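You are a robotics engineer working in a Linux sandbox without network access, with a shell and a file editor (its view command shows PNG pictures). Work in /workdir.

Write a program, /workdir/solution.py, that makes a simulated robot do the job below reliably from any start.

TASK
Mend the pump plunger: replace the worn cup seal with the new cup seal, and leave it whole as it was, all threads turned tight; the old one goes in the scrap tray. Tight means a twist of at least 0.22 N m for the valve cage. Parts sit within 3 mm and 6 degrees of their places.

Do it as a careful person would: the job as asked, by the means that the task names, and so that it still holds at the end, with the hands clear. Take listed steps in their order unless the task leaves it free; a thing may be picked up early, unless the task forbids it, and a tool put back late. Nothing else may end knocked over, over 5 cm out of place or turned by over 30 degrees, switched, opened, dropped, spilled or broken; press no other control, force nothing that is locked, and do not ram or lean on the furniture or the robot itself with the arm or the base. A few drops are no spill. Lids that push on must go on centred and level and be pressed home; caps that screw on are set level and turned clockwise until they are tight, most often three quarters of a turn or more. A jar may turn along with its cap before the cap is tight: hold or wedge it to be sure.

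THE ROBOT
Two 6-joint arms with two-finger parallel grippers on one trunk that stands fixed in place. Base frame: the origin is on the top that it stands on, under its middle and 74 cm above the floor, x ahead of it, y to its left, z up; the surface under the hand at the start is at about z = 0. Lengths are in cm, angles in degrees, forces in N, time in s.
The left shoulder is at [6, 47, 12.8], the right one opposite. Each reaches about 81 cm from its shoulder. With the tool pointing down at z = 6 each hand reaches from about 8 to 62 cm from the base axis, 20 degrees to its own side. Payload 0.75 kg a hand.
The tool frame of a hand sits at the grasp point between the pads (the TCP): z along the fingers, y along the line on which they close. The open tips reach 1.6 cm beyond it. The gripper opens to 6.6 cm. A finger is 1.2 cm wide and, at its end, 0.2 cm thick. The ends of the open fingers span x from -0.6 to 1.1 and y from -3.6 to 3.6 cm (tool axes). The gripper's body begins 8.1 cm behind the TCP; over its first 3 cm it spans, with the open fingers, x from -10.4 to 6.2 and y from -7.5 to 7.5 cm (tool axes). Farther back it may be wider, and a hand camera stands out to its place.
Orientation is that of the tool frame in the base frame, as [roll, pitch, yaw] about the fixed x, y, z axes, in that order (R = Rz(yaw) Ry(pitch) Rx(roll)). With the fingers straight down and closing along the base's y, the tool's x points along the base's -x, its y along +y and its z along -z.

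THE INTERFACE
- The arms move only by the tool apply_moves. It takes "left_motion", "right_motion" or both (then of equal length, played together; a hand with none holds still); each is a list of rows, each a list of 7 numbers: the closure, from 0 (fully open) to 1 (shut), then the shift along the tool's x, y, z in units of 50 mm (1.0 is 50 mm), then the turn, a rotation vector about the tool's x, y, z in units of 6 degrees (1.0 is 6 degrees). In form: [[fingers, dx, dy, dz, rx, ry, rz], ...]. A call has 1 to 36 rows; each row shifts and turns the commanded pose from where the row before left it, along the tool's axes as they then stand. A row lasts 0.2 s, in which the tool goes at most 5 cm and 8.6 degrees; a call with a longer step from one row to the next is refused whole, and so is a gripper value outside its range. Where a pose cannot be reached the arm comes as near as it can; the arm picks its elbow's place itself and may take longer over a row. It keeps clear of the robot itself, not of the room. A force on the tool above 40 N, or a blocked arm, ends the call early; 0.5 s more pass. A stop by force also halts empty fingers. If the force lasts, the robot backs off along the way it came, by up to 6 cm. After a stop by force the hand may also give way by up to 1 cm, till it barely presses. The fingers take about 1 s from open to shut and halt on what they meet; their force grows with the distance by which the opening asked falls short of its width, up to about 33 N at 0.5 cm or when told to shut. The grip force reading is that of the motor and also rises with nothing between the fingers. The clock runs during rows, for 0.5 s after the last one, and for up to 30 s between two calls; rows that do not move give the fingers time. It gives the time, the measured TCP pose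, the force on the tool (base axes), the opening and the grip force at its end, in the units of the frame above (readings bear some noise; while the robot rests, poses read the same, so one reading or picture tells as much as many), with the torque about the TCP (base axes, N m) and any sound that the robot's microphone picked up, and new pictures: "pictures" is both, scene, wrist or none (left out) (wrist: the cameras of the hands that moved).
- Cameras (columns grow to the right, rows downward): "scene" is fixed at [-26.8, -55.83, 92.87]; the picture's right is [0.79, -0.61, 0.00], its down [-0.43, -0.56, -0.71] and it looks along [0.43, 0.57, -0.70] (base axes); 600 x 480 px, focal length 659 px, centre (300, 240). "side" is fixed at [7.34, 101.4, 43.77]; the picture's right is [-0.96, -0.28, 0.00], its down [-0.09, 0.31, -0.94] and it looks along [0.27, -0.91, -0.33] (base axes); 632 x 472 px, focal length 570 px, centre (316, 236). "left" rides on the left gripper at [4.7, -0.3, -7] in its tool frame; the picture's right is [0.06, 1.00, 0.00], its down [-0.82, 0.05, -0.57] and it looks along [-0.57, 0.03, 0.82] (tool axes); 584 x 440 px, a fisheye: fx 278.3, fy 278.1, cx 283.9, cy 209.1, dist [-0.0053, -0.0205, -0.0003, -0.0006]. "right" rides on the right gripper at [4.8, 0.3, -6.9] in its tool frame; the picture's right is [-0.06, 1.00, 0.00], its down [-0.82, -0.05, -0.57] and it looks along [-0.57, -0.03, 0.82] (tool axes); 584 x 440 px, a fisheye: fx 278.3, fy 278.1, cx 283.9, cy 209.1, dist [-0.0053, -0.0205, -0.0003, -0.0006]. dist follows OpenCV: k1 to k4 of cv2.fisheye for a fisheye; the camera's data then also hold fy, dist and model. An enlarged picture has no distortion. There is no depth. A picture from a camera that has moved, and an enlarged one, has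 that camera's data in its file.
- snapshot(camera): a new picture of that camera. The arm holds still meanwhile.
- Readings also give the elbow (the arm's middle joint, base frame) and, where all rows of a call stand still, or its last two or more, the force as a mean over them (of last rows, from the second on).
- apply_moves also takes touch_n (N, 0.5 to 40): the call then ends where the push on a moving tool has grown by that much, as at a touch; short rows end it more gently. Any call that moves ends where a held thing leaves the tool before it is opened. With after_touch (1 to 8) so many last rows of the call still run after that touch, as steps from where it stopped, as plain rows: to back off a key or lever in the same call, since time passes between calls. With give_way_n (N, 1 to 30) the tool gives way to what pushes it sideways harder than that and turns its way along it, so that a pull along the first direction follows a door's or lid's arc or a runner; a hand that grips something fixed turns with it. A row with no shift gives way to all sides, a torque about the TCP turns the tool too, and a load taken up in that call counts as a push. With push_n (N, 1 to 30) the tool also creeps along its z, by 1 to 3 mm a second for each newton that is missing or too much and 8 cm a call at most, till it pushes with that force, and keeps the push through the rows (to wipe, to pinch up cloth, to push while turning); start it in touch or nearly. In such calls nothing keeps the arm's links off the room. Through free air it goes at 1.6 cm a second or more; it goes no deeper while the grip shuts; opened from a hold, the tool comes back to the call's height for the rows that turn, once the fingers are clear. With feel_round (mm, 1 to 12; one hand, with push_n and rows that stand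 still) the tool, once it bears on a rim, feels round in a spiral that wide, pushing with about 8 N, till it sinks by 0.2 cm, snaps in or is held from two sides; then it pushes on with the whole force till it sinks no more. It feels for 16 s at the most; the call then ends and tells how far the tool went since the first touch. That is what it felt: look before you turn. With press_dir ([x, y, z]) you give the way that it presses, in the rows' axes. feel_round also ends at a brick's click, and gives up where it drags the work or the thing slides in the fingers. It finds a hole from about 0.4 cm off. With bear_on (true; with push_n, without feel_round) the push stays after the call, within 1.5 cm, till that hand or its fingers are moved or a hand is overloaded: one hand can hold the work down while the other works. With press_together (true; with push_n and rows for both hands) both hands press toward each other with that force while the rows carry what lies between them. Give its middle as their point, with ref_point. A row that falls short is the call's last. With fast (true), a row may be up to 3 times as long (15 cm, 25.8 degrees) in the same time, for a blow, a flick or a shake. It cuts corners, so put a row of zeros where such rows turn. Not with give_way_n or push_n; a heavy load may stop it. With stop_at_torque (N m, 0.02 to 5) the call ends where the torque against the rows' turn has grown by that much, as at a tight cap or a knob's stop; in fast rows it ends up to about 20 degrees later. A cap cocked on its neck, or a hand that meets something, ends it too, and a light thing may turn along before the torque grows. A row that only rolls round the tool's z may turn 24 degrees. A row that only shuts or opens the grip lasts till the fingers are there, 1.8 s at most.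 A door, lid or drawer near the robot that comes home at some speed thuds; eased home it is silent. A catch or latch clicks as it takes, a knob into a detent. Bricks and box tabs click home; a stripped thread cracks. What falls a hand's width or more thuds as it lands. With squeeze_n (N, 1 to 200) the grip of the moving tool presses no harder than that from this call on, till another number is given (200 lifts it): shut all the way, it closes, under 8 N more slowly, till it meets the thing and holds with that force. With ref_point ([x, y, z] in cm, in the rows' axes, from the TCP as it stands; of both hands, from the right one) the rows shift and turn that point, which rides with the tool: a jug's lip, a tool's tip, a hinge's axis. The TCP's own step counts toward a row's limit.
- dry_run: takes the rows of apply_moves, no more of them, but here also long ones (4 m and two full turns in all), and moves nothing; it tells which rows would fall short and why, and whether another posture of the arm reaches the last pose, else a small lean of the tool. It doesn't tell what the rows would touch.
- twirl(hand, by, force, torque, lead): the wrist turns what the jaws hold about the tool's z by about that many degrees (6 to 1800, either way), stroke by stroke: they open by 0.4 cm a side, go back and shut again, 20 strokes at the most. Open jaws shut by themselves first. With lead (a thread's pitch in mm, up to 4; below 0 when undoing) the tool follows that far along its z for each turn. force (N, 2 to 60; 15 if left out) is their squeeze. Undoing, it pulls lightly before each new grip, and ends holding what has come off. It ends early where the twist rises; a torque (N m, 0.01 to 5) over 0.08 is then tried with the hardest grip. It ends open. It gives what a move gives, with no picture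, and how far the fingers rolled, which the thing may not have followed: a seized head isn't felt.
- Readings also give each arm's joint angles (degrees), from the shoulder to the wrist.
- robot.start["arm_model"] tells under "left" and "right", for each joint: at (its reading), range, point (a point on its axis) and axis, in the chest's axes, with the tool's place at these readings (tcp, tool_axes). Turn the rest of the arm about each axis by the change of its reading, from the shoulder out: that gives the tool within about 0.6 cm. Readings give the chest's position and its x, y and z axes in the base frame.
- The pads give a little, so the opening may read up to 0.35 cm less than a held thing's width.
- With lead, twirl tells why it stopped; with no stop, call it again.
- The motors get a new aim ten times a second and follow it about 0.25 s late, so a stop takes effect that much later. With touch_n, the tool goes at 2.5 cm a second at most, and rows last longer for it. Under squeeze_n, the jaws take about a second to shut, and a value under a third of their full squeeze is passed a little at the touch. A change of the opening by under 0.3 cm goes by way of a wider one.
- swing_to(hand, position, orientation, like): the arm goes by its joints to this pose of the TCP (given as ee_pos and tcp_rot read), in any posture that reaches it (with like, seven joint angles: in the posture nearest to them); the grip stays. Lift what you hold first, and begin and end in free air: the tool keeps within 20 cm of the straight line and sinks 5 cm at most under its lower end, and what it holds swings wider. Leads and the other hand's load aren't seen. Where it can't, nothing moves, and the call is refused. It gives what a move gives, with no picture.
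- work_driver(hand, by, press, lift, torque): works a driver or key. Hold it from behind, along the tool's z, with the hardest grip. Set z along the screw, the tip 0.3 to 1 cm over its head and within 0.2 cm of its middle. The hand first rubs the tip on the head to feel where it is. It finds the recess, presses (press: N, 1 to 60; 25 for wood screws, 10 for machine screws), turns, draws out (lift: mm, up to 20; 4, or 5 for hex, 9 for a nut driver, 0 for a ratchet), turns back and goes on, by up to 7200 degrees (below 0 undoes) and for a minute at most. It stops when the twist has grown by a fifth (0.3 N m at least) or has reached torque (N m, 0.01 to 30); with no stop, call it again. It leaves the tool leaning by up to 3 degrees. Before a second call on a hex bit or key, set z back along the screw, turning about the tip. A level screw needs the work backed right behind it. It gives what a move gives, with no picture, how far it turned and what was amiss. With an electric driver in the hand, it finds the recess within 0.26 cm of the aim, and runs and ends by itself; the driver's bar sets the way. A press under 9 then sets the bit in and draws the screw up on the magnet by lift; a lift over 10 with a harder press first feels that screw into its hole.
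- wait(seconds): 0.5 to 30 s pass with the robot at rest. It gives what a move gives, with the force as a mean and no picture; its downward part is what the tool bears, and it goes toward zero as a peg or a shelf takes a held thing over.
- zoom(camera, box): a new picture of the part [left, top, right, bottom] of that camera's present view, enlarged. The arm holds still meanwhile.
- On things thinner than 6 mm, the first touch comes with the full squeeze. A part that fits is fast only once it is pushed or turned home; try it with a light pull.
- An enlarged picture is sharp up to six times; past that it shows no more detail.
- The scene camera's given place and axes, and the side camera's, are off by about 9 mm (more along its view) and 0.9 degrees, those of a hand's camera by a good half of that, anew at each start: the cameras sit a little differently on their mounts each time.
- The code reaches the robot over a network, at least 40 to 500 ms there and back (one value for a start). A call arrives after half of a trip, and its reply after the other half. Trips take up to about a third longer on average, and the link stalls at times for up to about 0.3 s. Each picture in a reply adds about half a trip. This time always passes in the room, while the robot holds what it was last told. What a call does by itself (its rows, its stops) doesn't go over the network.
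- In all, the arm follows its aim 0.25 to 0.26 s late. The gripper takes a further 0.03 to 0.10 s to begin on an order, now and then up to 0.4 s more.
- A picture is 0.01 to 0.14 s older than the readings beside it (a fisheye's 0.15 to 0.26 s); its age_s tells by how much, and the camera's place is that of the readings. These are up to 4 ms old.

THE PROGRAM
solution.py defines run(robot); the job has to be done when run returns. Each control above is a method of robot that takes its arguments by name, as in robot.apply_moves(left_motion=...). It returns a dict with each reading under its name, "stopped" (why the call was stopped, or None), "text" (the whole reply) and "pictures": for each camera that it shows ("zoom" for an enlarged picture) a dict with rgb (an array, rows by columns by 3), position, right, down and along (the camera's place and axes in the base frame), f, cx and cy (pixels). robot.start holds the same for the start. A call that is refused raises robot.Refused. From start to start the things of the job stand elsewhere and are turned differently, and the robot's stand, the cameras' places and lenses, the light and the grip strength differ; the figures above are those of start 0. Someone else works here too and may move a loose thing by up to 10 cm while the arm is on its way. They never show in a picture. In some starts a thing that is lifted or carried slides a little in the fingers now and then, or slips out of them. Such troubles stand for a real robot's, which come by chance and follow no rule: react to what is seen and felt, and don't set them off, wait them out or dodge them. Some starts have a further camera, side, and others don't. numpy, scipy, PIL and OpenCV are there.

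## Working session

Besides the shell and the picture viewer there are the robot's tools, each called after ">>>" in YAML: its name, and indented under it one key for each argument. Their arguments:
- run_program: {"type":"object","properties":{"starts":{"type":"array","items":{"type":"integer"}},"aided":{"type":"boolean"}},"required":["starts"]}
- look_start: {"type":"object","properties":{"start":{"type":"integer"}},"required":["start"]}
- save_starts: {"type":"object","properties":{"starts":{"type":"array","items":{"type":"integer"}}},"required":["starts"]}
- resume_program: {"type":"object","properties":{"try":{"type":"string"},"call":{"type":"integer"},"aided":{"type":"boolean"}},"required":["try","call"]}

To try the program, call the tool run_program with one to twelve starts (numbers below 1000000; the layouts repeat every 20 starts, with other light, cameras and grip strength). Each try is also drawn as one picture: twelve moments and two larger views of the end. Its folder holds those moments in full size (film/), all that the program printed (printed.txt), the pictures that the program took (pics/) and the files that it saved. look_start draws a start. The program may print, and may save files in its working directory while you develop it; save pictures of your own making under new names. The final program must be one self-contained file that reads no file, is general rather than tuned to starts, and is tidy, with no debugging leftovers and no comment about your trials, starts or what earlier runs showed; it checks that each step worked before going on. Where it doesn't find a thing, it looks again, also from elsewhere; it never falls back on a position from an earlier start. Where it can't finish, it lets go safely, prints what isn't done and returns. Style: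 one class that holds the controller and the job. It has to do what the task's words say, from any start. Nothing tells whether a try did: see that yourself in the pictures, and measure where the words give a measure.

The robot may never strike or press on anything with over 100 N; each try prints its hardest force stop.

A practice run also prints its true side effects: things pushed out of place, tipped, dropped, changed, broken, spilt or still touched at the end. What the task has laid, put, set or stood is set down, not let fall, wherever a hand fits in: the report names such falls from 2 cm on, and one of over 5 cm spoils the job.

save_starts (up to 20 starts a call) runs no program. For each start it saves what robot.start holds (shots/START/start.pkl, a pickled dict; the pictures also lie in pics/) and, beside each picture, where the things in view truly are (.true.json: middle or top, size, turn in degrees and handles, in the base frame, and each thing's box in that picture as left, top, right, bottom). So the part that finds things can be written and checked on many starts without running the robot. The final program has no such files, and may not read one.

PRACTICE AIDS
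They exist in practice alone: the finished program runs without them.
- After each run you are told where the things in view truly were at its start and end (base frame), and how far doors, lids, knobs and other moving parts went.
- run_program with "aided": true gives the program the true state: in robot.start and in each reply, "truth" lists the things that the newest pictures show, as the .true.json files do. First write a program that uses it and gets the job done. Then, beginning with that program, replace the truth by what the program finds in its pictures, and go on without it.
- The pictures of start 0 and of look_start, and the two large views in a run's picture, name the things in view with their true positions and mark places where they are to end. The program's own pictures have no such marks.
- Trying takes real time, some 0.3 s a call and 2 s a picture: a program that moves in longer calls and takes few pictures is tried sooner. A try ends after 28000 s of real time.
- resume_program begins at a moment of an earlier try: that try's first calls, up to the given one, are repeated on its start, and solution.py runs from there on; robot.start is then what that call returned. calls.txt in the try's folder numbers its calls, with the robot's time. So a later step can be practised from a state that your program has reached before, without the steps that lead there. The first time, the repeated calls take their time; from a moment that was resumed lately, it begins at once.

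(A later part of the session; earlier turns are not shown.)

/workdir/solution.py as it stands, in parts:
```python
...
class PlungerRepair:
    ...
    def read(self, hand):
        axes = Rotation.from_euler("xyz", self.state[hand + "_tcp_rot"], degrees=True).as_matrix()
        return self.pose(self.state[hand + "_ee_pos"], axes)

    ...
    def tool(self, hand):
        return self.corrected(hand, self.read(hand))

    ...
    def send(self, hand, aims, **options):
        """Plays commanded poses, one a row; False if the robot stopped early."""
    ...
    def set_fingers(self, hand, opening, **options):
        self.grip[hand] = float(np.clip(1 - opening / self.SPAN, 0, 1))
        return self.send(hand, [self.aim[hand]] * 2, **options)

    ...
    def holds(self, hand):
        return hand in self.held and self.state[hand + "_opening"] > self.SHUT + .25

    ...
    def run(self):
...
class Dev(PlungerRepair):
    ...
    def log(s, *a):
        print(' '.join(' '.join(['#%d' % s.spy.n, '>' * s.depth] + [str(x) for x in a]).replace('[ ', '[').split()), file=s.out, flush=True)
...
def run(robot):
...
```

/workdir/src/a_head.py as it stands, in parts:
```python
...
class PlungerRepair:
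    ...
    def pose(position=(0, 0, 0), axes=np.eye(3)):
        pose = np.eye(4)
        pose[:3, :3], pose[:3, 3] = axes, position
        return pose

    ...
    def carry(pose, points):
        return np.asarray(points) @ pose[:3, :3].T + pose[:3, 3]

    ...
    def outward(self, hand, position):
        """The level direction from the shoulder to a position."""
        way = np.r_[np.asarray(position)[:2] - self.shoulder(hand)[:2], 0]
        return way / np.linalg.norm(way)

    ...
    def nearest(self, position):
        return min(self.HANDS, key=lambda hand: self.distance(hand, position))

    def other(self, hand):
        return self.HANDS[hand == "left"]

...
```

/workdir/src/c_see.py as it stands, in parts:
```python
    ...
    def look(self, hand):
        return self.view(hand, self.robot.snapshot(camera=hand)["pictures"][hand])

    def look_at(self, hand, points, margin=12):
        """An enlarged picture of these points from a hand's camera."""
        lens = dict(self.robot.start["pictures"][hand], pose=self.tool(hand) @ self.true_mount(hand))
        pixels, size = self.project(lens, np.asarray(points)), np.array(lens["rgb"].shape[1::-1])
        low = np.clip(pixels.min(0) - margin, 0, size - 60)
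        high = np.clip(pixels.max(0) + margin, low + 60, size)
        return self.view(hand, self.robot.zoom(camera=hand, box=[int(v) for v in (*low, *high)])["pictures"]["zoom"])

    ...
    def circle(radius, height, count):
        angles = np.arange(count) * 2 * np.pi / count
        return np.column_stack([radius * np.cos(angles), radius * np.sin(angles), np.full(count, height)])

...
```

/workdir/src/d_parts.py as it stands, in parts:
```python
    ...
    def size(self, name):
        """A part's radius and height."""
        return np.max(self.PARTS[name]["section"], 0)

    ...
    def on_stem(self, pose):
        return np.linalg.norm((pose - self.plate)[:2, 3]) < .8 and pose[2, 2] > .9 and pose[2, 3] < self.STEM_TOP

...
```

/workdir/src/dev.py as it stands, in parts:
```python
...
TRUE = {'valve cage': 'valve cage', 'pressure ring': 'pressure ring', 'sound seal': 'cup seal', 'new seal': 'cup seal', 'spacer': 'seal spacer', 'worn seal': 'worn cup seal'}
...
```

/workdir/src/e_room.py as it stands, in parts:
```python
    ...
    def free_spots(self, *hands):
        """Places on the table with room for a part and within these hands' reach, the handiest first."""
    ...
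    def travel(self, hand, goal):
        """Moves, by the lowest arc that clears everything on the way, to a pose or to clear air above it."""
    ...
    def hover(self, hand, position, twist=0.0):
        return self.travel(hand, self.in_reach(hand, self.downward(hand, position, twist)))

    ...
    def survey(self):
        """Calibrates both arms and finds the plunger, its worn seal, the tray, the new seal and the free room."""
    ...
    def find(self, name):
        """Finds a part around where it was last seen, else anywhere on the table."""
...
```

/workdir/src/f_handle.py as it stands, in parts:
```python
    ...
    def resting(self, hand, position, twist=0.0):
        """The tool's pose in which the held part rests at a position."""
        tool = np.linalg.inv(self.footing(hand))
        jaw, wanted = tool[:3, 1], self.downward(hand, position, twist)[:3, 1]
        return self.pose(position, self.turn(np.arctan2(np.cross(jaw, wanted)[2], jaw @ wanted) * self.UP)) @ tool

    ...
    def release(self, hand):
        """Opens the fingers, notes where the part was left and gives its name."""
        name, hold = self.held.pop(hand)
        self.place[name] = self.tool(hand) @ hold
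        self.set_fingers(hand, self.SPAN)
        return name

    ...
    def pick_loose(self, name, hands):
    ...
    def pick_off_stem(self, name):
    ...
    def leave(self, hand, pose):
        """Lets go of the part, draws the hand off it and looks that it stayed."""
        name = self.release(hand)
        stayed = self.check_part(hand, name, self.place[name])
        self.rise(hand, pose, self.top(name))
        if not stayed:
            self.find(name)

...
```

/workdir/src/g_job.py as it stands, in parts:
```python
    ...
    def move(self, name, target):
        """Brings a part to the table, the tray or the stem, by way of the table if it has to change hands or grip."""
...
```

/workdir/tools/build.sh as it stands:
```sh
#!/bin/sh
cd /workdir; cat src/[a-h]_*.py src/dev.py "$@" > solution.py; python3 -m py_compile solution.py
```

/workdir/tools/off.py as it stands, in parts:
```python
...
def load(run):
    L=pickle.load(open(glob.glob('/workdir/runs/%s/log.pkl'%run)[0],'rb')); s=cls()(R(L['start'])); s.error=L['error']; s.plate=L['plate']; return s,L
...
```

```bash
cd /workdir && for s in 4 7 13 15 0; do echo == $s; awk '/> SCRAP/{f=1} /MOVE new seal/{f=0} f' runs/010_start$s/log.txt | cut -c1-190 ; done
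```

```text
== 4
#200 > SCRAP right
#201 >> . r n15 t353 [32.43 -16.42 16.76] tilt [-0.5 -0.5] lag [0.2 -0.01 1.47] F [-1.3, 0.0, -8.1] Mz 0.03 op 4.98 32.9 j6 -0.4
#202 >> SPOT_TRAY 0.5
#202 >> TRAY [32.5 -16.5 0. ] [array([32.57, -16.38, 0.42])]
#202 >> SET_DOWN right
#202 >>> CHOOSE
#202 >>> = choose ['right', array([32.74, -16.46, 2.29])]
#203 >>> . r n8 t356 [32.82 -16.45 4.43] tilt [-0.4 -0.3] lag [-0.03 -0.19 -0.43] F [2.3, 3.2, 5.7] Mz 0.03 op 4.98 33.5 j6 44.1
#204 >>> . r n3 t358 [32.8 -16.47 3.73] tilt [-0.5 -0.3] lag [-0.13 -0.16 -0.34] F [1.3, 3.4, 6.1] Mz 0.0 op 4.98 33.1 j6 44.1
#205 >>> FIT worn seal [32.61 -16.5 1.85] tilt 0 in tool [0.23 -0.01 1.87] [1. -0.] share 0.98/1 | err [0.14 0.18 -0.18] true tilt 1
#207 >>> . r n3 t361 [32.72 -16.6 2.49] tilt [-0.8 -0.6] lag [-0.21 0.04 -0.2 ] F [2.0, 1.1, 5.8] Mz 0.03 op 4.98 32.8 j6 44.1
#208 >>> . r n3 t363 [32.76 -16.54 2.15] tilt [-0.6 -0.4] lag [-0.27 0.11 -0.48] F [2.1, 1.5, 10.6] Mz 0.03 op 4.98 32.8 j6 43.7
#209 >>> . r n3 t364 [32.79 -16.43 2.09] tilt [-0.4 -0.1] lag [-0.33 0.05 -1.06] F [-1.6, -3.3, 21.0] Mz 0.06 op 4.98 32.7 j6 43.6
#209 >>> LEAVE right [32.75 -16.46 2.27]
#209 >>>> RELEASE right
#210 >>>>> . r n2 t367 [32.8 -16.43 2.13] tilt [-0.3 -0.1] lag [-0.33 0.05 -1.09] F [0.4, 1.1, -0.4] Mz 0.01 op 6.58 0.0 j6 43.6
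#210 >>>> = release worn seal
#211 >>>> FIT worn seal [32.58 -16.45 0.29] tilt 0 in tool [0.22 -0.01 1.83] [1. -0.] share 0.93/1 | err [0.01 0.13 -0.14] true tilt 0
#212 >>>> . r n3 t369 [32.62 -16.6 4.61] tilt [-1. -0.7] lag [0.13 0.58 1.41] F [-0.2, -1.9, -8.7] Mz 0.08 op 6.58 0.1 j6 43.6
== 7
#209 > SCRAP right
#210 >> . r n13 t309 [42.18 -8.67 16.67] tilt [-0.4 -0.2] lag [0.05 0.03 0.28] F [-18.9, -19.5, -9.3] Mz 0.04 op 5.09 32.9 j6 2.3
#211 >> SPOT_TRAY 0.5
#211 >> TRAY [42. -8.75 0. ] [array([41.98, -8.86, 0.47])]
#211 >> SET_DOWN right
#211 >>> CHOOSE
#211 >>> = choose ['right', array([42.24, -8.57, 2.32])]
#212 >>> . r n8 t312 [42.52 -8.68 4.6 ] tilt [0.2 -0.9] lag [-0.33 0.03 -0.06] F [3.8, 3.7, 5.0] Mz -0.02 op 5.09 32.9 j6 17.4
#213 >>> . r n3 t313 [42.38 -8.59 3.84] tilt [0.2 -0.3] lag [-0.38 0.1 0.18] F [5.1, 4.0, 3.0] Mz 0.04 op 5.09 33.1 j6 17.5
#214 >>> FIT worn seal [42.09 -8.84 1.92] tilt 0 in tool [0.3 -0.02 1.91] [-0. -0.] share 0.97/1 | err [0.11 0.02 0.05] true tilt 1
#216 >>> . r n4 t316 [42.25 -8.68 2.45] tilt [0.1 -0.4] lag [-0.33 0.14 -0.21] F [3.5, 3.3, 7.7] Mz -0.06 op 5.09 32.8 j6 17.7
#217 >>> . r n3 t317 [42.35 -8.56 2.43] tilt [0.6 -0.4] lag [-0.42 0.09 -0.8 ] F [4.0, 2.5, 13.8] Mz -0.02 op 5.09 33.0 j6 17.7
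#217 >>> LEAVE right [42.24 -8.57 2.31]
#217 >>>> RELEASE right
#218 >>>>> . r n2 t318 [42.38 -8.7 2.09] tilt [0.4 -0.6] lag [-0.45 0.23 -0.46] F [3.4, 1.1, 10.5] Mz 0.02 op 6.53 0.1 j6 17.7
#218 >>>> = release worn seal
#219 >>>> FIT worn seal [41.97 -8.56 0.58] tilt 0 in tool [0.25 0.33 1.55] [0. -1.] share 0.97/1 | err [0.18 -0.01 0.11] true tilt 0
#220 >>>> . r n4 t320 [42.03 -8.61 4.16] tilt [-0.3 -1.2] lag [0.07 0.6 2.72] F [-0.7, -1.6, -7.2] Mz 0.05 op 6.57 0.0 j6 17.9
== 13
#175 > SCRAP right
#176 >> . r n9 t328 [42.84 -13.77 17.08] tilt [0. 0.5] lag [0.3 -0. -0.1] F [-15.4, -12.6, -6.8] Mz 0.0 op 5.03 33.0 j6 0.0
#177 >> SPOT_TRAY 0.5
#177 >> TRAY [43. -13.75 0. ] [array([42.91, -13.63, 0.38])]
#177 >> SET_DOWN right
#177 >>> CHOOSE
#177 >>> = choose ['right', array([43.36, -13.76, 2.25])]
#178 >>> . r n8 t332 [43.32 -13.57 4.48] tilt [-1.6 0.4] lag [-0.01 -0.31 -0.63] F [1.6, 2.2, 4.7] Mz 0.09 op 5.03 32.7 j6 43.7
#179 >>> . r n3 t334 [43.32 -13.74 3.67] tilt [-1.6 -0.1] lag [-0. -0.24 -0.5 ] F [2.1, 1.1, 4.9] Mz 0.02 op 5.03 32.6 j6 44.3
#180 >>> FIT worn seal [42.89 -13.69 1.8 ] tilt 1 in tool [0.33 0.01 1.81] [1. -0.] share 0.98/1 | err [-0.02 -0.07 0.03] true tilt 1
#182 >>> . r n3 t338 [43.35 -13.82 2.71] tilt [-0.6 -0.4] lag [-0.02 -0.13 -0.59] F [2.7, 1.9, 5.0] Mz -0.01 op 5.03 32.8 j6 44.6
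#183 >>> . r n4 t339 [43.42 -13.68 2.2 ] tilt [-0.5 -0.3] lag [-0.17 -0.19 -0.89] F [4.5, 2.3, 14.4] Mz 0.09 op 5.03 33.3 j6 45.0
#183 >>> LEAVE right [43.36 -13.77 2.21]
#183 >>>> RELEASE right
#184 >>>>> . r n2 t341 [43.36 -13.69 1.97] tilt [-0.8 -0.2] lag [-0.12 -0.18 -0.66] F [-3.6, -3.7, 5.5] Mz 0.04 op 6.61 0.1 j6 44.9
#184 >>>> = release worn seal
#185 >>>> FIT worn seal [43.07 -13.3 0.4 ] tilt 1 in tool [0.27 0.37 1.54] [1. -0.] share 0.96/1 | err [-0.05 -0.07 0.03] true tilt 0
#186 >>>> . r n3 t343 [43.24 -13.72 4.66] tilt [-0.9 -0.5] lag [0.4 0.13 1.9 ] F [-1.0, -0.7, -7.1] Mz -0.08 op 6.62 0.0 j6 44.7
== 15
#170 > SCRAP right
#171 >> . r n15 t251 [36.59 -21.24 17.06] tilt [0.1 0.2] lag [-0.14 -0.19 0.84] F [12.0, 10.9, 2.5] Mz -0.04 op 4.98 33.8 j6 -2.4
#172 >> SPOT_TRAY 0.5
#172 >> TRAY [36.5 -21.25 0. ] [array([36.41, -21.26, 0.52])]
#172 >> SET_DOWN right
#172 >>> CHOOSE
#172 >>> = choose ['right', array([36.67, -21.09, 2.33])]
#173 >>> . r n8 t254 [36.83 -21.01 4.59] tilt [-0.8 -0.2] lag [-0.23 -0.17 -0.54] F [1.2, 2.2, 5.3] Mz 0.01 op 4.98 32.6 j6 -2.4
#174 >>> . r n3 t255 [36.75 -21.08 3.89] tilt [-0.7 -0.8] lag [-0.3 -0.17 -0.54] F [2.2, 1.3, 4.4] Mz -0.04 op 4.98 32.8 j6 -1.9
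#175 >>> FIT worn seal [36.59 -21.19 2.05] tilt 0 in tool [0.22 -0. 1.85] [1. -0.] share 0.97/1 | err [0.08 0.07 0.03] true tilt 1
#177 >>> . r n4 t258 [36.74 -21.05 2.79] tilt [-0.6 -0.7] lag [-0.31 -0.15 -0.57] F [2.0, 1.3, 5.4] Mz -0.02 op 4.98 32.8 j6 -2.0
#178 >>> . r n4 t259 [36.72 -21.03 2.38] tilt [-0.1 -0.7] lag [-0.36 -0.18 -0.93] F [5.2, 3.0, 16.8] Mz -0.04 op 4.98 33.1 j6 -1.4
#178 >>> LEAVE right [36.68 -21.08 2.25]
#178 >>>> RELEASE right
#179 >>>>> . r n2 t260 [36.72 -21.11 2.13] tilt [-0.1 -0.8] lag [-0.36 -0.11 -0.68] F [-0.3, -2.3, 9.6] Mz -0.06 op 6.52 0.1 j6 -1.5
#179 >>>> = release worn seal
#180 >>>> FIT worn seal [36.43 -20.97 0.62] tilt 0 in tool [0.18 0.28 1.5 ] [1. -1.] share 0.97/1 | err [0.02 -0.02 0.1 ] true tilt 0
#181 >>>> . r n4 t262 [36.61 -21.01 5.03] tilt [-0.3 -1. ] lag [0.18 0.33 1.31] F [0.5, -0.8, -8.3] Mz 0.05 op 6.54 0.1 j6 -1.4
== 0
#202 > SCRAP right
#203 >> . r n12 t349 [19.19 -11.64 16.54] tilt [0.1 -0.8] lag [0.04 -0.39 1.27] F [4.6, 14.1, 1.6] Mz -0.02 op 4.96 32.8 j6 0.5
#204 >> SPOT_TRAY 0.5
#204 >> TRAY [19.25 -12. 0. ] [array([19.24, -11.73, 0.5 ])]
#204 >> SET_DOWN right
#204 >>> CHOOSE
#204 >>> = choose ['right', array([19.61, -11.69, 2.54])]
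#205 >>> . r n8 t352 [19.7 -11.88 4.91] tilt [0.6 0. ] lag [-0.01 0.02 -0.29] F [-0.3, 2.8, 5.6] Mz 0.09 op 4.96 33.0 j6 30.4
#206 >>> . r n3 t354 [19.71 -11.98 3.71] tilt [-0.2 -0.7] lag [-0.14 0.13 -0.03] F [-1.7, -3.3, 4.8] Mz 0.02 op 4.96 32.9 j6 29.8
#207 >>> FIT worn seal [19.33 -12.28 1.57] tilt 1 in tool [0.49 -0.01 2.12] [-0. 0.] share 0.98/1 | err [0.1 -0.04 -0.04] true tilt 2
#209 >>> . r n3 t357 [19.69 -11.51 2.84] tilt [0.1 0.1] lag [-0.35 -0.16 -0.2 ] F [1.8, 2.3, 5.9] Mz 0.0 op 4.96 32.9 j6 29.8
#210 >>> . r n3 t359 [19.68 -11.59 2.55] tilt [0.2 0.5] lag [-0.39 -0.31 -0.76] F [1.1, 6.1, 20.3] Mz -0.16 op 4.96 33.0 j6 29.8
#210 >>> LEAVE right [19.61 -11.69 2.52]
#210 >>>> RELEASE right
#211 >>>>> . r n2 t361 [19.67 -11.58 2.56] tilt [0.3 0.5] lag [-0.38 -0.32 -0.77] F [-0.3, 1.8, -0.5] Mz 0.03 op 6.57 0.1 j6 29.7
#211 >>>> = release worn seal
#212 >>>> FIT worn seal [19.33 -11.86 0.46] tilt 1 in tool [0.47 -0.03 2.09] [0. 0.] share 0.94/1 | err [0.18 -0.03 -0.04] true tilt 0
#213 >>>> . r n3 t363 [19.52 -11.91 4.63] tilt [-0.3 -0.7] lag [-0.04 0.63 1.47] F [-0.3, -0.7, -8.8] Mz 0.04 op 6.57 0.2 j6 29.7
```

```bash
cd /workdir && python3 - <<'E'
import re
p='src/f_handle.py'; t=open(p).read()
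t=t.replace('''        """Lets go of the part, draws the hand off it and looks that it stayed."""
        name = self.release(hand)''','''        """Eases the push, lets go of the part, draws the hand off it and looks that it stayed."""
        self.send(hand, [self.read(hand)] * 2)
        name = self.release(hand)''')
open(p,'w').write(t)
E
cat > src/drop.py <<'E'


def experiment(s):
    """Practice of the recovery: the fingers are opened once for each part somewhere on its way."""
    rng = np.random.default_rng(int(abs(s.state['left_ee_pos'][0]) * 1000) + SEED)
    done = {}
    plain = s.go

    def go(hand, *goals, **k):
        names = [f.name for f in traceback.extract_stack()]
        if names[-2] == 'travel' and s.holds(hand) and len(goals) > 3 and 'stand_down' not in names:
            name = s.held[hand][0]
            key = name, s.doing
            if key not in done:
                done[key] = rng.random() < CHANCE.get(name, .3)
                if done[key]:
                    n = int(rng.integers(2, len(goals) - 1))
                    plain(hand, *goals[:n], **k)
                    s.log('DROP', name, (s.tool(hand) @ s.held[hand][1])[:3, 3], 'from axis', (s.tool(hand) - s.plate)[:2, 3])
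                    s.set_fingers(hand, s.SPAN); s.set_fingers(hand, s.SHUT)
                    return False
        return plain(hand, *goals, **k)
    s.go = go
    s.run()


SEED = 0
CHANCE = {'valve cage': .7}
E
cat > tools/final.sh <<'E'
#!/bin/sh
cd /workdir; (cat src/[a-h]_*.py; printf '\n\ndef run(robot):\n    PlungerRepair(robot).run()\n') > solution.py; python3 -m py_compile solution.py
E
chmod +x tools/final.sh; tools/final.sh
```

```text
(no output)
```

>>> run_program:
  starts: [29,30,31,32,34,36,39]

```text
start 29: the program ran to its end; ended at 405 s after 282 calls; force stops 0; side effects: none; picture: runs/011_start29/film.png
truly, at the start (base frame, cm): cup seal middle [13.2, 10.3, 0.7], turned 6.0 degrees; seal spacer middle [20.5, 0.0, 5.5], turned -90.0 degrees; cup seal middle [20.5, 0.0, 7.5], turned -90.0 degrees; pressure ring middle [20.5, 0.0, 8.2], turned -90.0 degrees; valve cage middle [20.5, 0.0, 12.7], turned -90.0 degrees; worn cup seal middle [20.5, 0.0, 4.5], turned -90.0 degrees; scrap top [11.5, -20.2, 0.4], turned -97.0 degrees; scrap tray middle [11.5, -20.2, 1.4], turned -97.0 degrees; pump plunger leaflet middle [40.8, 33.5, 13.3], turned -93.0 degrees
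truly, at the end (base frame, cm): cup seal middle [20.4, 0.0, 4.5], turned 21.0 degrees; seal spacer middle [27.6, 0.2, 2.2], turned -102.0 degrees; cup seal middle [21.7, 11.3, 0.7], turned -54.0 degrees; pressure ring middle [36.6, -0.7, 1.0], turned -74.0 degrees; valve cage middle [17.7, 20.5, 3.6], turned 143.0 degrees; worn cup seal middle [11.7, -20.3, 1.1], turned -179.0 degrees; scrap top [11.5, -20.2, 0.4], turned -97.0 degrees; pump plunger leaflet middle [40.8, 33.5, 13.3], turned -93.0 degrees; scrap tray middle [11.5, -20.2, 1.4], turned -97.0 degrees
The plunger is not mended. Stopped while moving the spacer to the stem: there is no room for a hand.

start 30: the program ran to its end; ended at 581 s after 414 calls; force stops 0; side effects: none; picture: runs/011_start30/film.png
truly, at the start (base frame, cm): cup seal middle [18.0, 14.9, 0.7], turned 107.0 degrees; seal spacer middle [25.5, 5.0, 5.5], turned -90.0 degrees; cup seal middle [25.5, 5.0, 7.5], turned -90.0 degrees; pressure ring middle [25.5, 5.0, 8.2], turned -90.0 degrees; valve cage middle [25.5, 5.0, 12.7], turned -90.0 degrees; worn cup seal middle [25.5, 5.0, 4.5], turned -90.0 degrees; scrap top [26.5, -19.3, 0.4], turned -121.0 degrees; scrap tray middle [26.5, -19.3, 1.4], turned -121.0 degrees; pump plunger leaflet middle [58.9, 36.5, 13.3], turned -91.0 degrees
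truly, at the end (base frame, cm): cup seal middle [25.6, 5.0, 4.5], turned 121.0 degrees; seal spacer middle [25.6, 5.0, 5.5], turned -96.0 degrees; cup seal middle [25.5, 5.1, 7.5], turned -95.0 degrees; pressure ring middle [25.6, 5.0, 8.2], turned -96.0 degrees; valve cage middle [25.5, 5.0, 12.7], turned 130.0 degrees; worn cup seal middle [26.5, -19.5, 1.1], turned 163.0 degrees; scrap top [26.5, -19.3, 0.4], turned -121.0 degrees; scrap tray middle [26.5, -19.3, 1.4], turned -121.0 degrees; pump plunger leaflet middle [58.9, 36.5, 13.3], turned -91.0 degrees
The plunger is whole and tight with its new seal; the worn one lies in the scrap tray.

start 31: the program ran to its end; ended at 615 s after 418 calls; force stops 0; side effects: none; picture: runs/011_start31/film.png
truly, at the start (base frame, cm): cup seal middle [18.1, 11.7, 0.7], turned -177.0 degrees; seal spacer middle [20.5, -5.0, 5.5], turned -90.0 degrees; cup seal middle [20.5, -5.0, 7.5], turned -90.0 degrees; pressure ring middle [20.5, -5.0, 8.2], turned -90.0 degrees; valve cage middle [20.5, -5.0, 12.7], turned -90.0 degrees; worn cup seal middle [20.5, -5.0, 4.5], turned -90.0 degrees; scrap top [27.2, -23.2, 0.4], turned -101.0 degrees; scrap tray middle [27.2, -23.2, 1.4], turned -101.0 degrees; pump plunger leaflet middle [43.0, 20.3, 13.3], turned -94.0 degrees
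truly, at the end (base frame, cm): cup seal middle [20.6, -5.0, 4.5], turned 155.0 degrees; seal spacer middle [20.6, -5.0, 5.5], turned -17.0 degrees; cup seal middle [20.5, -4.9, 7.5], turned -92.0 degrees; pressure ring middle [20.6, -5.0, 8.2], turned -95.0 degrees; valve cage middle [20.5, -5.0, 12.7], turned 144.0 degrees; worn cup seal middle [27.4, -23.2, 1.1], turned -173.0 degrees; scrap top [27.3, -23.2, 0.4], turned -101.0 degrees; scrap tray middle [27.3, -23.2, 1.4], turned -101.0 degrees; pump plunger leaflet middle [43.0, 20.3, 13.3], turned -94.0 degrees
The plunger is whole and tight with its new seal; the worn one lies in the scrap tray.

start 32: the program ran to its end; ended at 609 s after 427 calls; force stops 0; side effects: none; picture: runs/011_start32/film.png
truly, at the start (base frame, cm): cup seal middle [18.7, 24.0, 0.7], turned 11.0 degrees; seal spacer middle [20.5, 10.0, 5.5], turned -90.0 degrees; cup seal middle [20.5, 10.0, 7.5], turned -90.0 degrees; pressure ring middle [20.5, 10.0, 8.2], turned -90.0 degrees; valve cage middle [20.5, 10.0, 12.7], turned -90.0 degrees; worn cup seal middle [20.5, 10.0, 4.5], turned -90.0 degrees; scrap top [31.6, -8.8, 0.4], turned -99.0 degrees; pump plunger leaflet middle [41.9, 27.3, 13.3], turned -90.0 degrees
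truly, at the end (base frame, cm): cup seal middle [20.5, 10.0, 4.5], turned 16.0 degrees; seal spacer middle [20.5, 10.0, 5.5], turned -105.0 degrees; cup seal middle [20.4, 10.0, 7.5], turned -95.0 degrees; pressure ring middle [20.5, 10.0, 8.2], turned -84.0 degrees; valve cage middle [20.5, 10.0, 12.7], turned 126.0 degrees; worn cup seal middle [31.7, -8.7, 1.1], turned 180.0 degrees; scrap top [31.7, -8.5, 0.4], turned -99.0 degrees; pump plunger leaflet middle [41.9, 27.3, 13.3], turned -90.0 degrees; scrap tray middle [31.7, -8.5, 1.4], turned -99.0 degrees
The plunger is whole and tight with its new seal; the worn one lies in the scrap tray.

start 34: the program ran to its end; ended at 570 s after 397 calls; force stops 0; side effects: none; picture: runs/011_start34/film.png
truly, at the start (base frame, cm): cup seal middle [16.9, 17.2, 0.7], turned -124.0 degrees; seal spacer middle [20.5, 0.0, 5.5], turned -90.0 degrees; cup seal middle [20.5, 0.0, 7.5], turned -90.0 degrees; pressure ring middle [20.5, 0.0, 8.2], turned -90.0 degrees; valve cage middle [20.5, 0.0, 12.7], turned -90.0 degrees; worn cup seal middle [20.5, 0.0, 4.5], turned -90.0 degrees; scrap top [14.2, -17.6, 0.4], turned -51.0 degrees; scrap tray middle [14.2, -17.6, 1.4], turned -51.0 degrees; pump plunger leaflet middle [54.8, 33.0, 13.3], turned -73.0 degrees
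truly, at the end (base frame, cm): cup seal middle [20.5, 0.1, 4.5], turned -143.0 degrees; seal spacer middle [20.5, 0.1, 5.5], turned -90.0 degrees; cup seal middle [20.5, 0.0, 7.5], turned -94.0 degrees; pressure ring middle [20.5, 0.0, 8.2], turned -92.0 degrees; valve cage middle [20.5, 0.0, 12.7], turned 149.0 degrees; worn cup seal middle [14.1, -17.6, 1.1], turned -103.0 degrees; scrap top [14.2, -17.6, 0.4], turned -51.0 degrees; scrap tray middle [14.2, -17.6, 1.4], turned -51.0 degrees; pump plunger leaflet middle [54.8, 33.0, 13.3], turned -73.0 degrees
The plunger is whole and tight with its new seal; the worn one lies in the scrap tray.

start 36: the program ran to its end; ended at 626 s after 398 calls; force stops 0; side effects: none; picture: runs/011_start36/film.png
truly, at the start (base frame, cm): cup seal middle [16.5, 20.0, 0.7], turned -112.0 degrees; seal spacer middle [25.5, 5.0, 5.5], turned -90.0 degrees; cup seal middle [25.5, 5.0, 7.5], turned -90.0 degrees; pressure ring middle [25.5, 5.0, 8.2], turned -90.0 degrees; valve cage middle [25.5, 5.0, 12.7], turned -90.0 degrees; worn cup seal middle [25.5, 5.0, 4.5], turned -90.0 degrees; scrap top [25.8, -20.1, 0.4], turned -75.0 degrees; scrap tray middle [25.8, -20.1, 1.4], turned -75.0 degrees; pump plunger leaflet middle [58.9, 36.0, 13.3], turned -89.0 degrees
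truly, at the end (base frame, cm): cup seal middle [25.5, 5.0, 4.5], turned -115.0 degrees; seal spacer middle [25.5, 5.0, 5.5], turned -90.0 degrees; cup seal middle [25.4, 5.0, 7.5], turned -97.0 degrees; pressure ring middle [25.5, 5.0, 8.2], turned -96.0 degrees; valve cage middle [25.5, 5.0, 12.7], turned 106.0 degrees; worn cup seal middle [26.0, -20.1, 1.1], turned -141.0 degrees; scrap top [25.8, -20.1, 0.4], turned -75.0 degrees; scrap tray middle [25.8, -20.1, 1.4], turned -75.0 degrees; pump plunger leaflet middle [58.9, 36.0, 13.3], turned -89.0 degrees
The plunger is whole and tight with its new seal; the worn one lies in the scrap tray.

start 39: the program ran to its end; ended at 597 s after 419 calls; force stops 0; side effects: none; picture: runs/011_start39/film.png
truly, at the start (base frame, cm): cup seal middle [22.8, 23.8, 0.7], turned 106.0 degrees; seal spacer middle [20.5, 5.0, 5.5], turned -90.0 degrees; cup seal middle [20.5, 5.0, 7.5], turned -90.0 degrees; pressure ring middle [20.5, 5.0, 8.2], turned -90.0 degrees; valve cage middle [20.5, 5.0, 12.7], turned -90.0 degrees; worn cup seal middle [20.5, 5.0, 4.5], turned -90.0 degrees; scrap top [12.9, -11.3, 0.4], turned -122.0 degrees; pump plunger leaflet middle [51.8, 22.7, 13.3], turned -77.0 degrees; pump cylinder middle [58.0, -31.0, 3.4], turned -82.0 degrees
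truly, at the end (base frame, cm): cup seal middle [20.5, 5.0, 4.5], turned 109.0 degrees; seal spacer middle [20.5, 5.0, 5.5], turned -87.0 degrees; cup seal middle [20.5, 5.0, 7.5], turned -98.0 degrees; pressure ring middle [20.5, 5.0, 8.2], turned -94.0 degrees; valve cage middle [20.5, 5.0, 12.7], turned 124.0 degrees; worn cup seal middle [13.0, -11.1, 1.1], turned -70.0 degrees; scrap top [12.9, -11.2, 0.4], turned -122.0 degrees; scrap tray middle [12.9, -11.2, 1.4], turned -122.0 degrees; pump plunger leaflet middle [51.8, 22.7, 13.3], turned -77.0 degrees
The plunger is whole and tight with its new seal; the worn one lies in the scrap tray.
```

View /workdir/runs/011_start29/film.png

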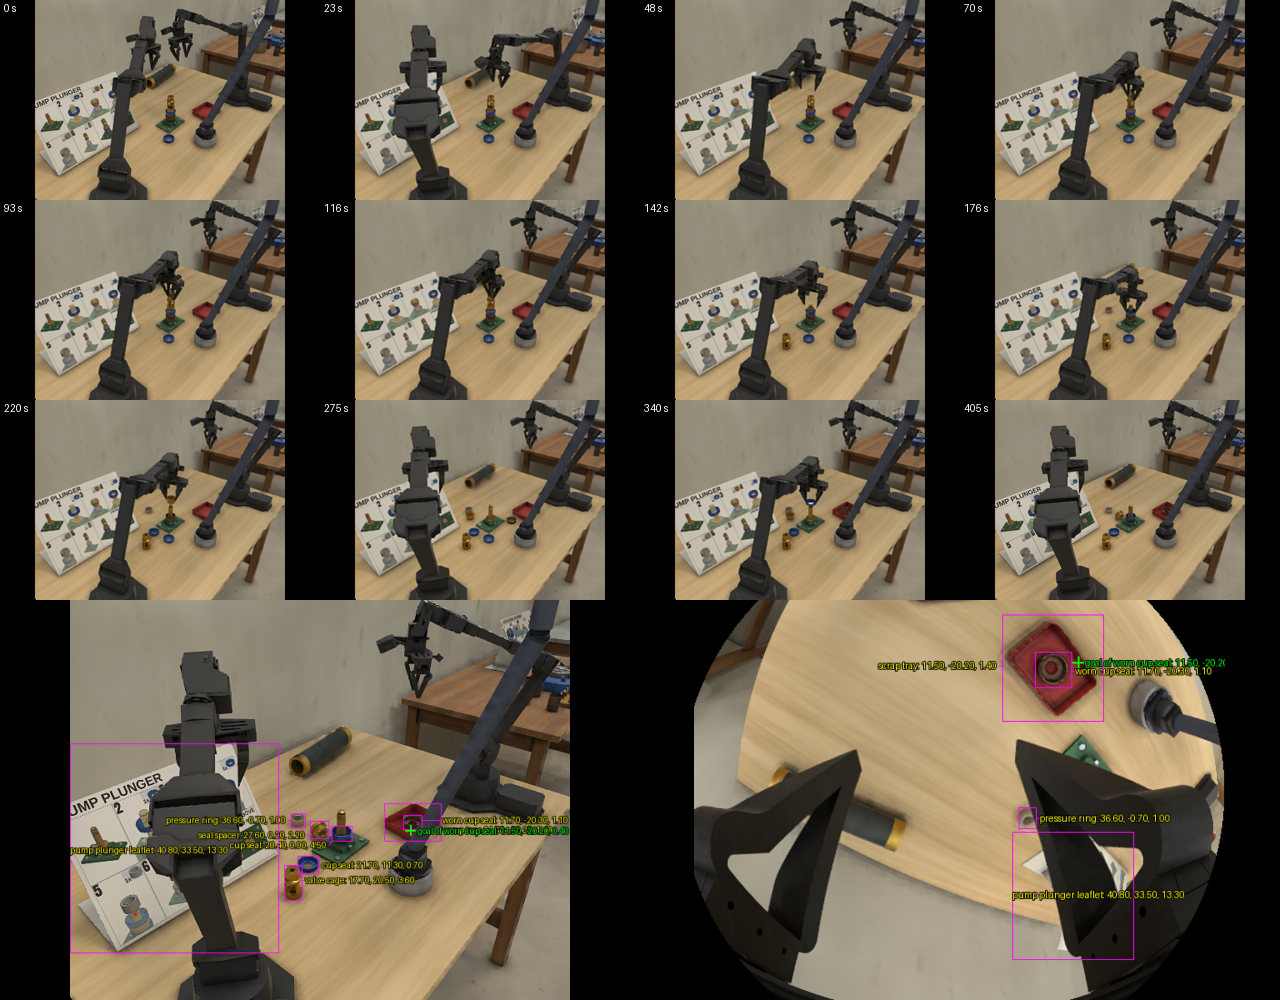

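```bash
cd /workdir; tail -40 runs/011_start29/calls.txt | cut -c1-200; ls runs/011_start29/pics | tail -12
```

```text
243 352.0 s zoom
244 354.3 s apply_moves
245 357.5 s apply_moves
246 359.1 s apply_moves
247 359.2 s zoom
248 360.8 s apply_moves
249 362.0 s apply_moves
250 363.1 s apply_moves
251 364.5 s apply_moves
252 365.6 s wait
253 367.1 s apply_moves
254 367.2 s zoom
255 368.4 s wait
256 371.7 s apply_moves
257 373.4 s apply_moves
258 374.6 s apply_moves
259 374.7 s zoom
260 376.1 s apply_moves
261 376.3 s zoom
262 378.0 s apply_moves
263 379.7 s apply_moves
264 381.3 s apply_moves
265 383.0 s apply_moves
266 384.6 s apply_moves
267 385.7 s apply_moves
268 386.7 s apply_moves
269 388.4 s apply_moves
270 389.5 s wait
271 391.1 s apply_moves
272 393.1 s apply_moves
273 394.2 s apply_moves
274 394.3 s zoom
275 396.4 s apply_moves
276 396.5 s snapshot
277 396.8 s zoom
278 397.3 s zoom
279 398.7 s apply_moves
280 402.7 s apply_moves
281 403.8 s apply_moves
282 404.8 s apply_moves
299_zoom.json
299_zoom.png
301_zoom.json
301_zoom.png
315_zoom.json
315_zoom.png
317_left.json
317_left.png
318_zoom.json
318_zoom.png
319_zoom.json
319_zoom.png
```

```bash
cd /workdir && python3 - <<'E'
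import cv2, numpy as np
fs=['299_zoom','301_zoom','315_zoom','317_left','318_zoom','319_zoom']
ims=[cv2.imread('runs/011_start29/pics/%s.png'%f) for f in fs]
o=np.zeros((900,1500,3),np.uint8)
for i,(im,f) in enumerate(zip(ims,fs)):
    k=min(500/im.shape[1],450/im.shape[0]); im=cv2.resize(im,None,fx=k,fy=k); cv2.putText(im,f,(5,20),0,.6,(0,0,255),2)
    o[i//3*450:i//3*450+im.shape[0], i%3*500:i%3*500+im.shape[1]]=im
cv2.imwrite('/tmp/a.png',o)
E
```

```text
(no output)
```

View /tmp/a.png

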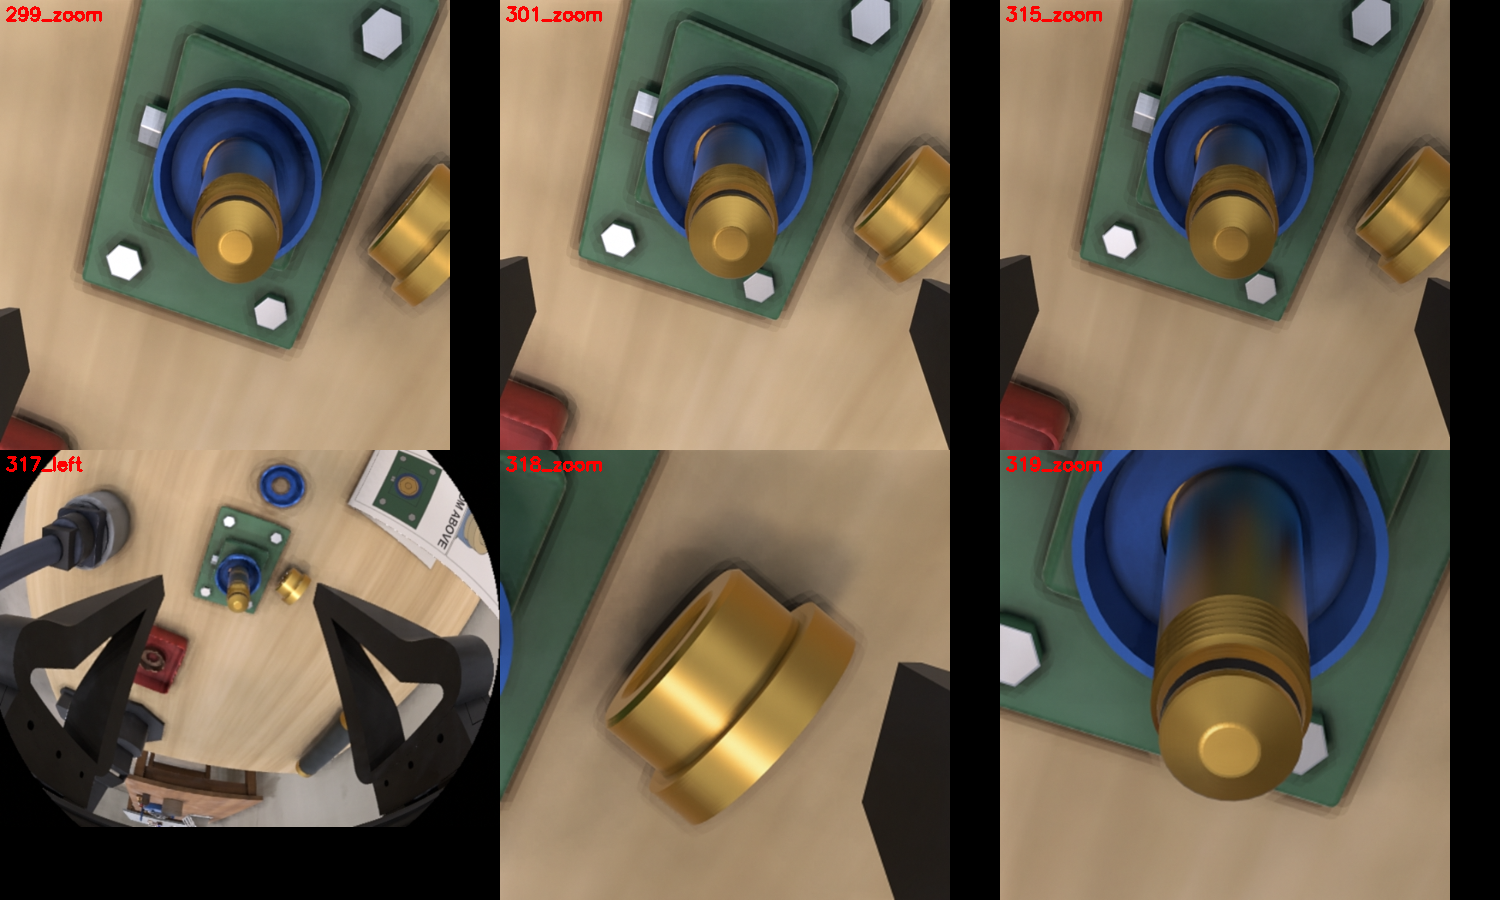

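```bash
cd /workdir && cat tools/off.py; nproc; ls runs/010_start6/pics | head -20; python3 - <<'E'
import pickle
L=pickle.load(open('runs/010_start6/log.pkl','rb'))
print(len(L['views'])); v=L['views'][40]; print(v.keys()); print(v['truth']); print(v['by'])
import glob; print(len(glob.glob('runs/010_start6/pics/*.png')))
L=pickle.load(open('runs/007_start6/log.pkl','rb'))
print([t for t in L['views'][-1]['truth'] if 'cage' in t['name']])
E
```

```text
import pickle, sys, numpy as np, importlib.util, glob
np.set_printoptions(precision=2, suppress=True, linewidth=220)
def cls():
    src=''.join(open(f).read() for f in sorted(glob.glob('/workdir/src/[a-h]_*.py'))); ns={}
    open('/tmp/_cls.py','w').write(src)
    exec(compile(src,'/tmp/_cls.py','exec'),ns); return ns['PlungerRepair']
class R:
    def __init__(s,start): s.start=start
    class Refused(Exception): pass
def load(run):
    L=pickle.load(open(glob.glob('/workdir/runs/%s/log.pkl'%run)[0],'rb')); s=cls()(R(L['start'])); s.error=L['error']; s.plate=L['plate']; return s,L
KEYS=('rgb','position','right','down','along','f','fy','cx','cy','dist','model')
PAL=np.array([(200,170,120),(255,200,0),(128,128,128),(0,0,255),(120,50,10),(255,0,0),(0,160,0),(0,0,0)],np.uint8)
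def review(s,v):
    h=v.get('camera',v.get('hand')); s.state=dict(s.state); s.state[h+'_opening']=v['opening']
    return s.view(h,{k:v[k] for k in KEYS if k in v})
def draw(s,v,outline,pose,im=None,col=(0,255,0)):
    import cv2
    im=v['rgb'].copy() if im is None else im
    for p in s.project(v,s.carry(pose,outline(pose)[:,:3])): cv2.circle(im,(int(p[0]*8),int(p[1]*8)),16,col,-1,cv2.LINE_AA,3)
    return im
2
000_left.json
000_left.png
000_right.json
000_right.png
000_scene.json
000_scene.png
000_side.json
000_side.png
003_right.json
003_right.png
006_zoom.json
006_zoom.png
007_right.json
007_right.png
008_zoom.json
008_zoom.png
009_right.json
009_right.png
012_right.json
012_right.png
83
dict_keys(['position', 'right', 'down', 'along', 'f', 'cx', 'cy', 'age_s', 'hand', 'read', 'opening', 'tool', 'pose', 'n', 'truth', 'by'])
[{'name': 'cup seal', 'centre': [16.3, 20.0, 0.7], 'size': [5.2, 5.1, 1.4], 'yaw': 112.0, 'tilt': 0, 'foot_top_z': [0.0, 1.4]}, {'name': 'seal spacer', 'centre': [24.4, 6.2, 2.4], 'size': [4.8, 4.6, 2.6], 'yaw': -96.0, 'tilt': 1, 'foot_top_z': [1.0, 3.7]}, {'name': 'cup seal', 'centre': [32.2, -22.7, 0.7], 'size': [5.2, 5.1, 1.4], 'yaw': -125.0, 'tilt': 0, 'foot_top_z': [0.0, 1.4]}, {'name': 'pressure ring', 'centre': [29.3, -13.8, 1.0], 'size': [3.9, 3.8, 2.0], 'yaw': -112.0, 'tilt': 0, 'foot_top_z': [0.0, 2.0]}, {'name': 'valve cage', 'centre': [19.1, -20.8, 3.6], 'size': [3.9, 3.8, 7.1], 'yaw': 153.0, 'tilt': 0, 'foot_top_z': [0.0, 7.1]}, {'name': 'worn cup seal', 'centre': [15.5, -5.0, 4.5], 'size': [5.2, 5.1, 1.4], 'yaw': -90.0, 'tilt': 0, 'foot_top_z': [3.8, 5.2]}, {'name': 'scrap', 'top': [6.1, -25.0, 0.4], 'size': [12.4, 9.4], 'yaw': -75.0}, {'name': 'pump plunger leaflet', 'centre': [47.8, 20.1, 13.3], 'size': [42.0, 19.3, 26.5], 'yaw':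 -102.0, 'tilt': 0, 'foot_top_z': [0.0, 26.5]}, {'name': 'scrap tray', 'centre': [6.1, -25.0, 1.4], 'size': [13.0, 10.0, 2.8], 'yaw': -75.0, 'tilt': 0, 'foot_top_z': [0.0, 2.8]}]
['run', 'mend', 'method', 'move', 'method', 'set_down', 'check_hold', 'look_at']
87
[{'name': 'valve cage', 'centre': [23.9, -29.0, 1.9], 'size': [3.9, 3.8, 7.1], 'yaw': -134.0, 'tilt': 91, 'foot_top_z': [-0.8, 4.7]}]
```

```bash
cd /workdir && cat > src/collect.py <<'E'


def experiment(s):
    """Data for the recovery: parts are let go on their way, and pictured where they land."""
    rng = np.random.default_rng(int(abs(s.state['left_ee_pos'][0]) * 1000))
    s.survey()
    s.seat['new seal'] = 3.8
    plain = s.go
    s.dropping = False

    def go(hand, *goals, **k):
        if s.dropping and len(goals) > 2:
            s.dropping = False
            n = int(rng.integers(1, max(len(goals) - 2, 2)))
            plain(hand, *goals[:n], **k)
            s.log('DROP', s.held[hand][0], (s.tool(hand) @ s.held[hand][1] - s.plate)[:3, 3])
            name, hold = s.held.pop(hand); s.place[name] = s.tool(hand) @ hold
            s.grip[hand] = 0.0
            return plain(hand, *goals[n:n + 2], **k)
        return plain(hand, *goals, **k)
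    s.go = go

    def true(name):
        ts = [t for t in s.spy.truth if t['name'] == TRUE[name]]
        others = [s.carry(s.place[o], s.UP * .7) for o in s.place if o != name and TRUE[o] == TRUE[name]]
        ts = [t for t in ts if not any(np.linalg.norm(s.carry(s.plate, t['centre'] - s.S) - o) < 1.7 for o in others)]
        return (s.carry(s.plate, ts[0]['centre'] - s.S), ts[0]['tilt']) if ts else (None, None)

    for name in ['valve cage', 'pressure ring', 'sound seal', 'spacer', 'worn seal', 'new seal']:
        for attempt in range(3):
            try:
                near = s.nearest(s.plate[:3, 3])
                stem = s.on_stem(s.place[name])
                if not (s.pick_off_stem(name) if stem else s.pick_loose(name, [near, s.other(near)])):
                    s.find(name); continue
            except RuntimeError as e:
                s.log('ERR', e); break
            hand = s.working
            if not stem:
                s.travel(hand, s.resting(hand, s.plate[:3, 3] + 13.5 * s.UP))
            spots = s.free_spots(hand)[:300:15]
            s.dropping = True
            s.travel(hand, s.resting(hand, spots[rng.integers(len(spots))] + 4 * s.UP))
            last = s.place.pop(name)
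            s.hover(hand, np.r_[last[:2, 3], 22] - 6 * s.outward(hand, last[:3, 3]))
            s.state = s.robot.wait(seconds=2)
            s.robot.snapshot(camera='scene'); c, tilt = true(name)
            s.look(hand)
            if c is None: c, tilt = true(name)
            s.views[-1]['case'] = name, c, tilt, 'wide'
            s.log('LANDED', name, None if c is None else c - s.plate[:3, 3], tilt)
            if c is None or c[2] < -1: break
            s.place[name] = s.pose(c - s.UP * s.size(name)[1] / 2)
            radius, height = s.size(name)
            for k in range(1 if tilt < 3 and c[2] < height / 2 + .3 else 3):
                if k:
                    s.hover(hand, np.r_[c[:2], 24 if k == 1 else 19] + rng.normal(0, 3, 3) * [1, 1, 0], rng.uniform(-120, 120))
                    s.look(hand); s.views[-1]['case'] = name, c, tilt, 'wide'
                s.look_at(hand, c + s.circle(1.5 + max(radius, height * .7), 0, 8), 6); s.views[-1]['case'] = name, c, tilt, 'zoom'
            if tilt > 8: break
        if name in s.place and s.on_stem(s.place[name]) and name != 'worn seal':
            s.move(name, 'table')
E
tools/build.sh src/collect.py
```

```text
(no output)
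```

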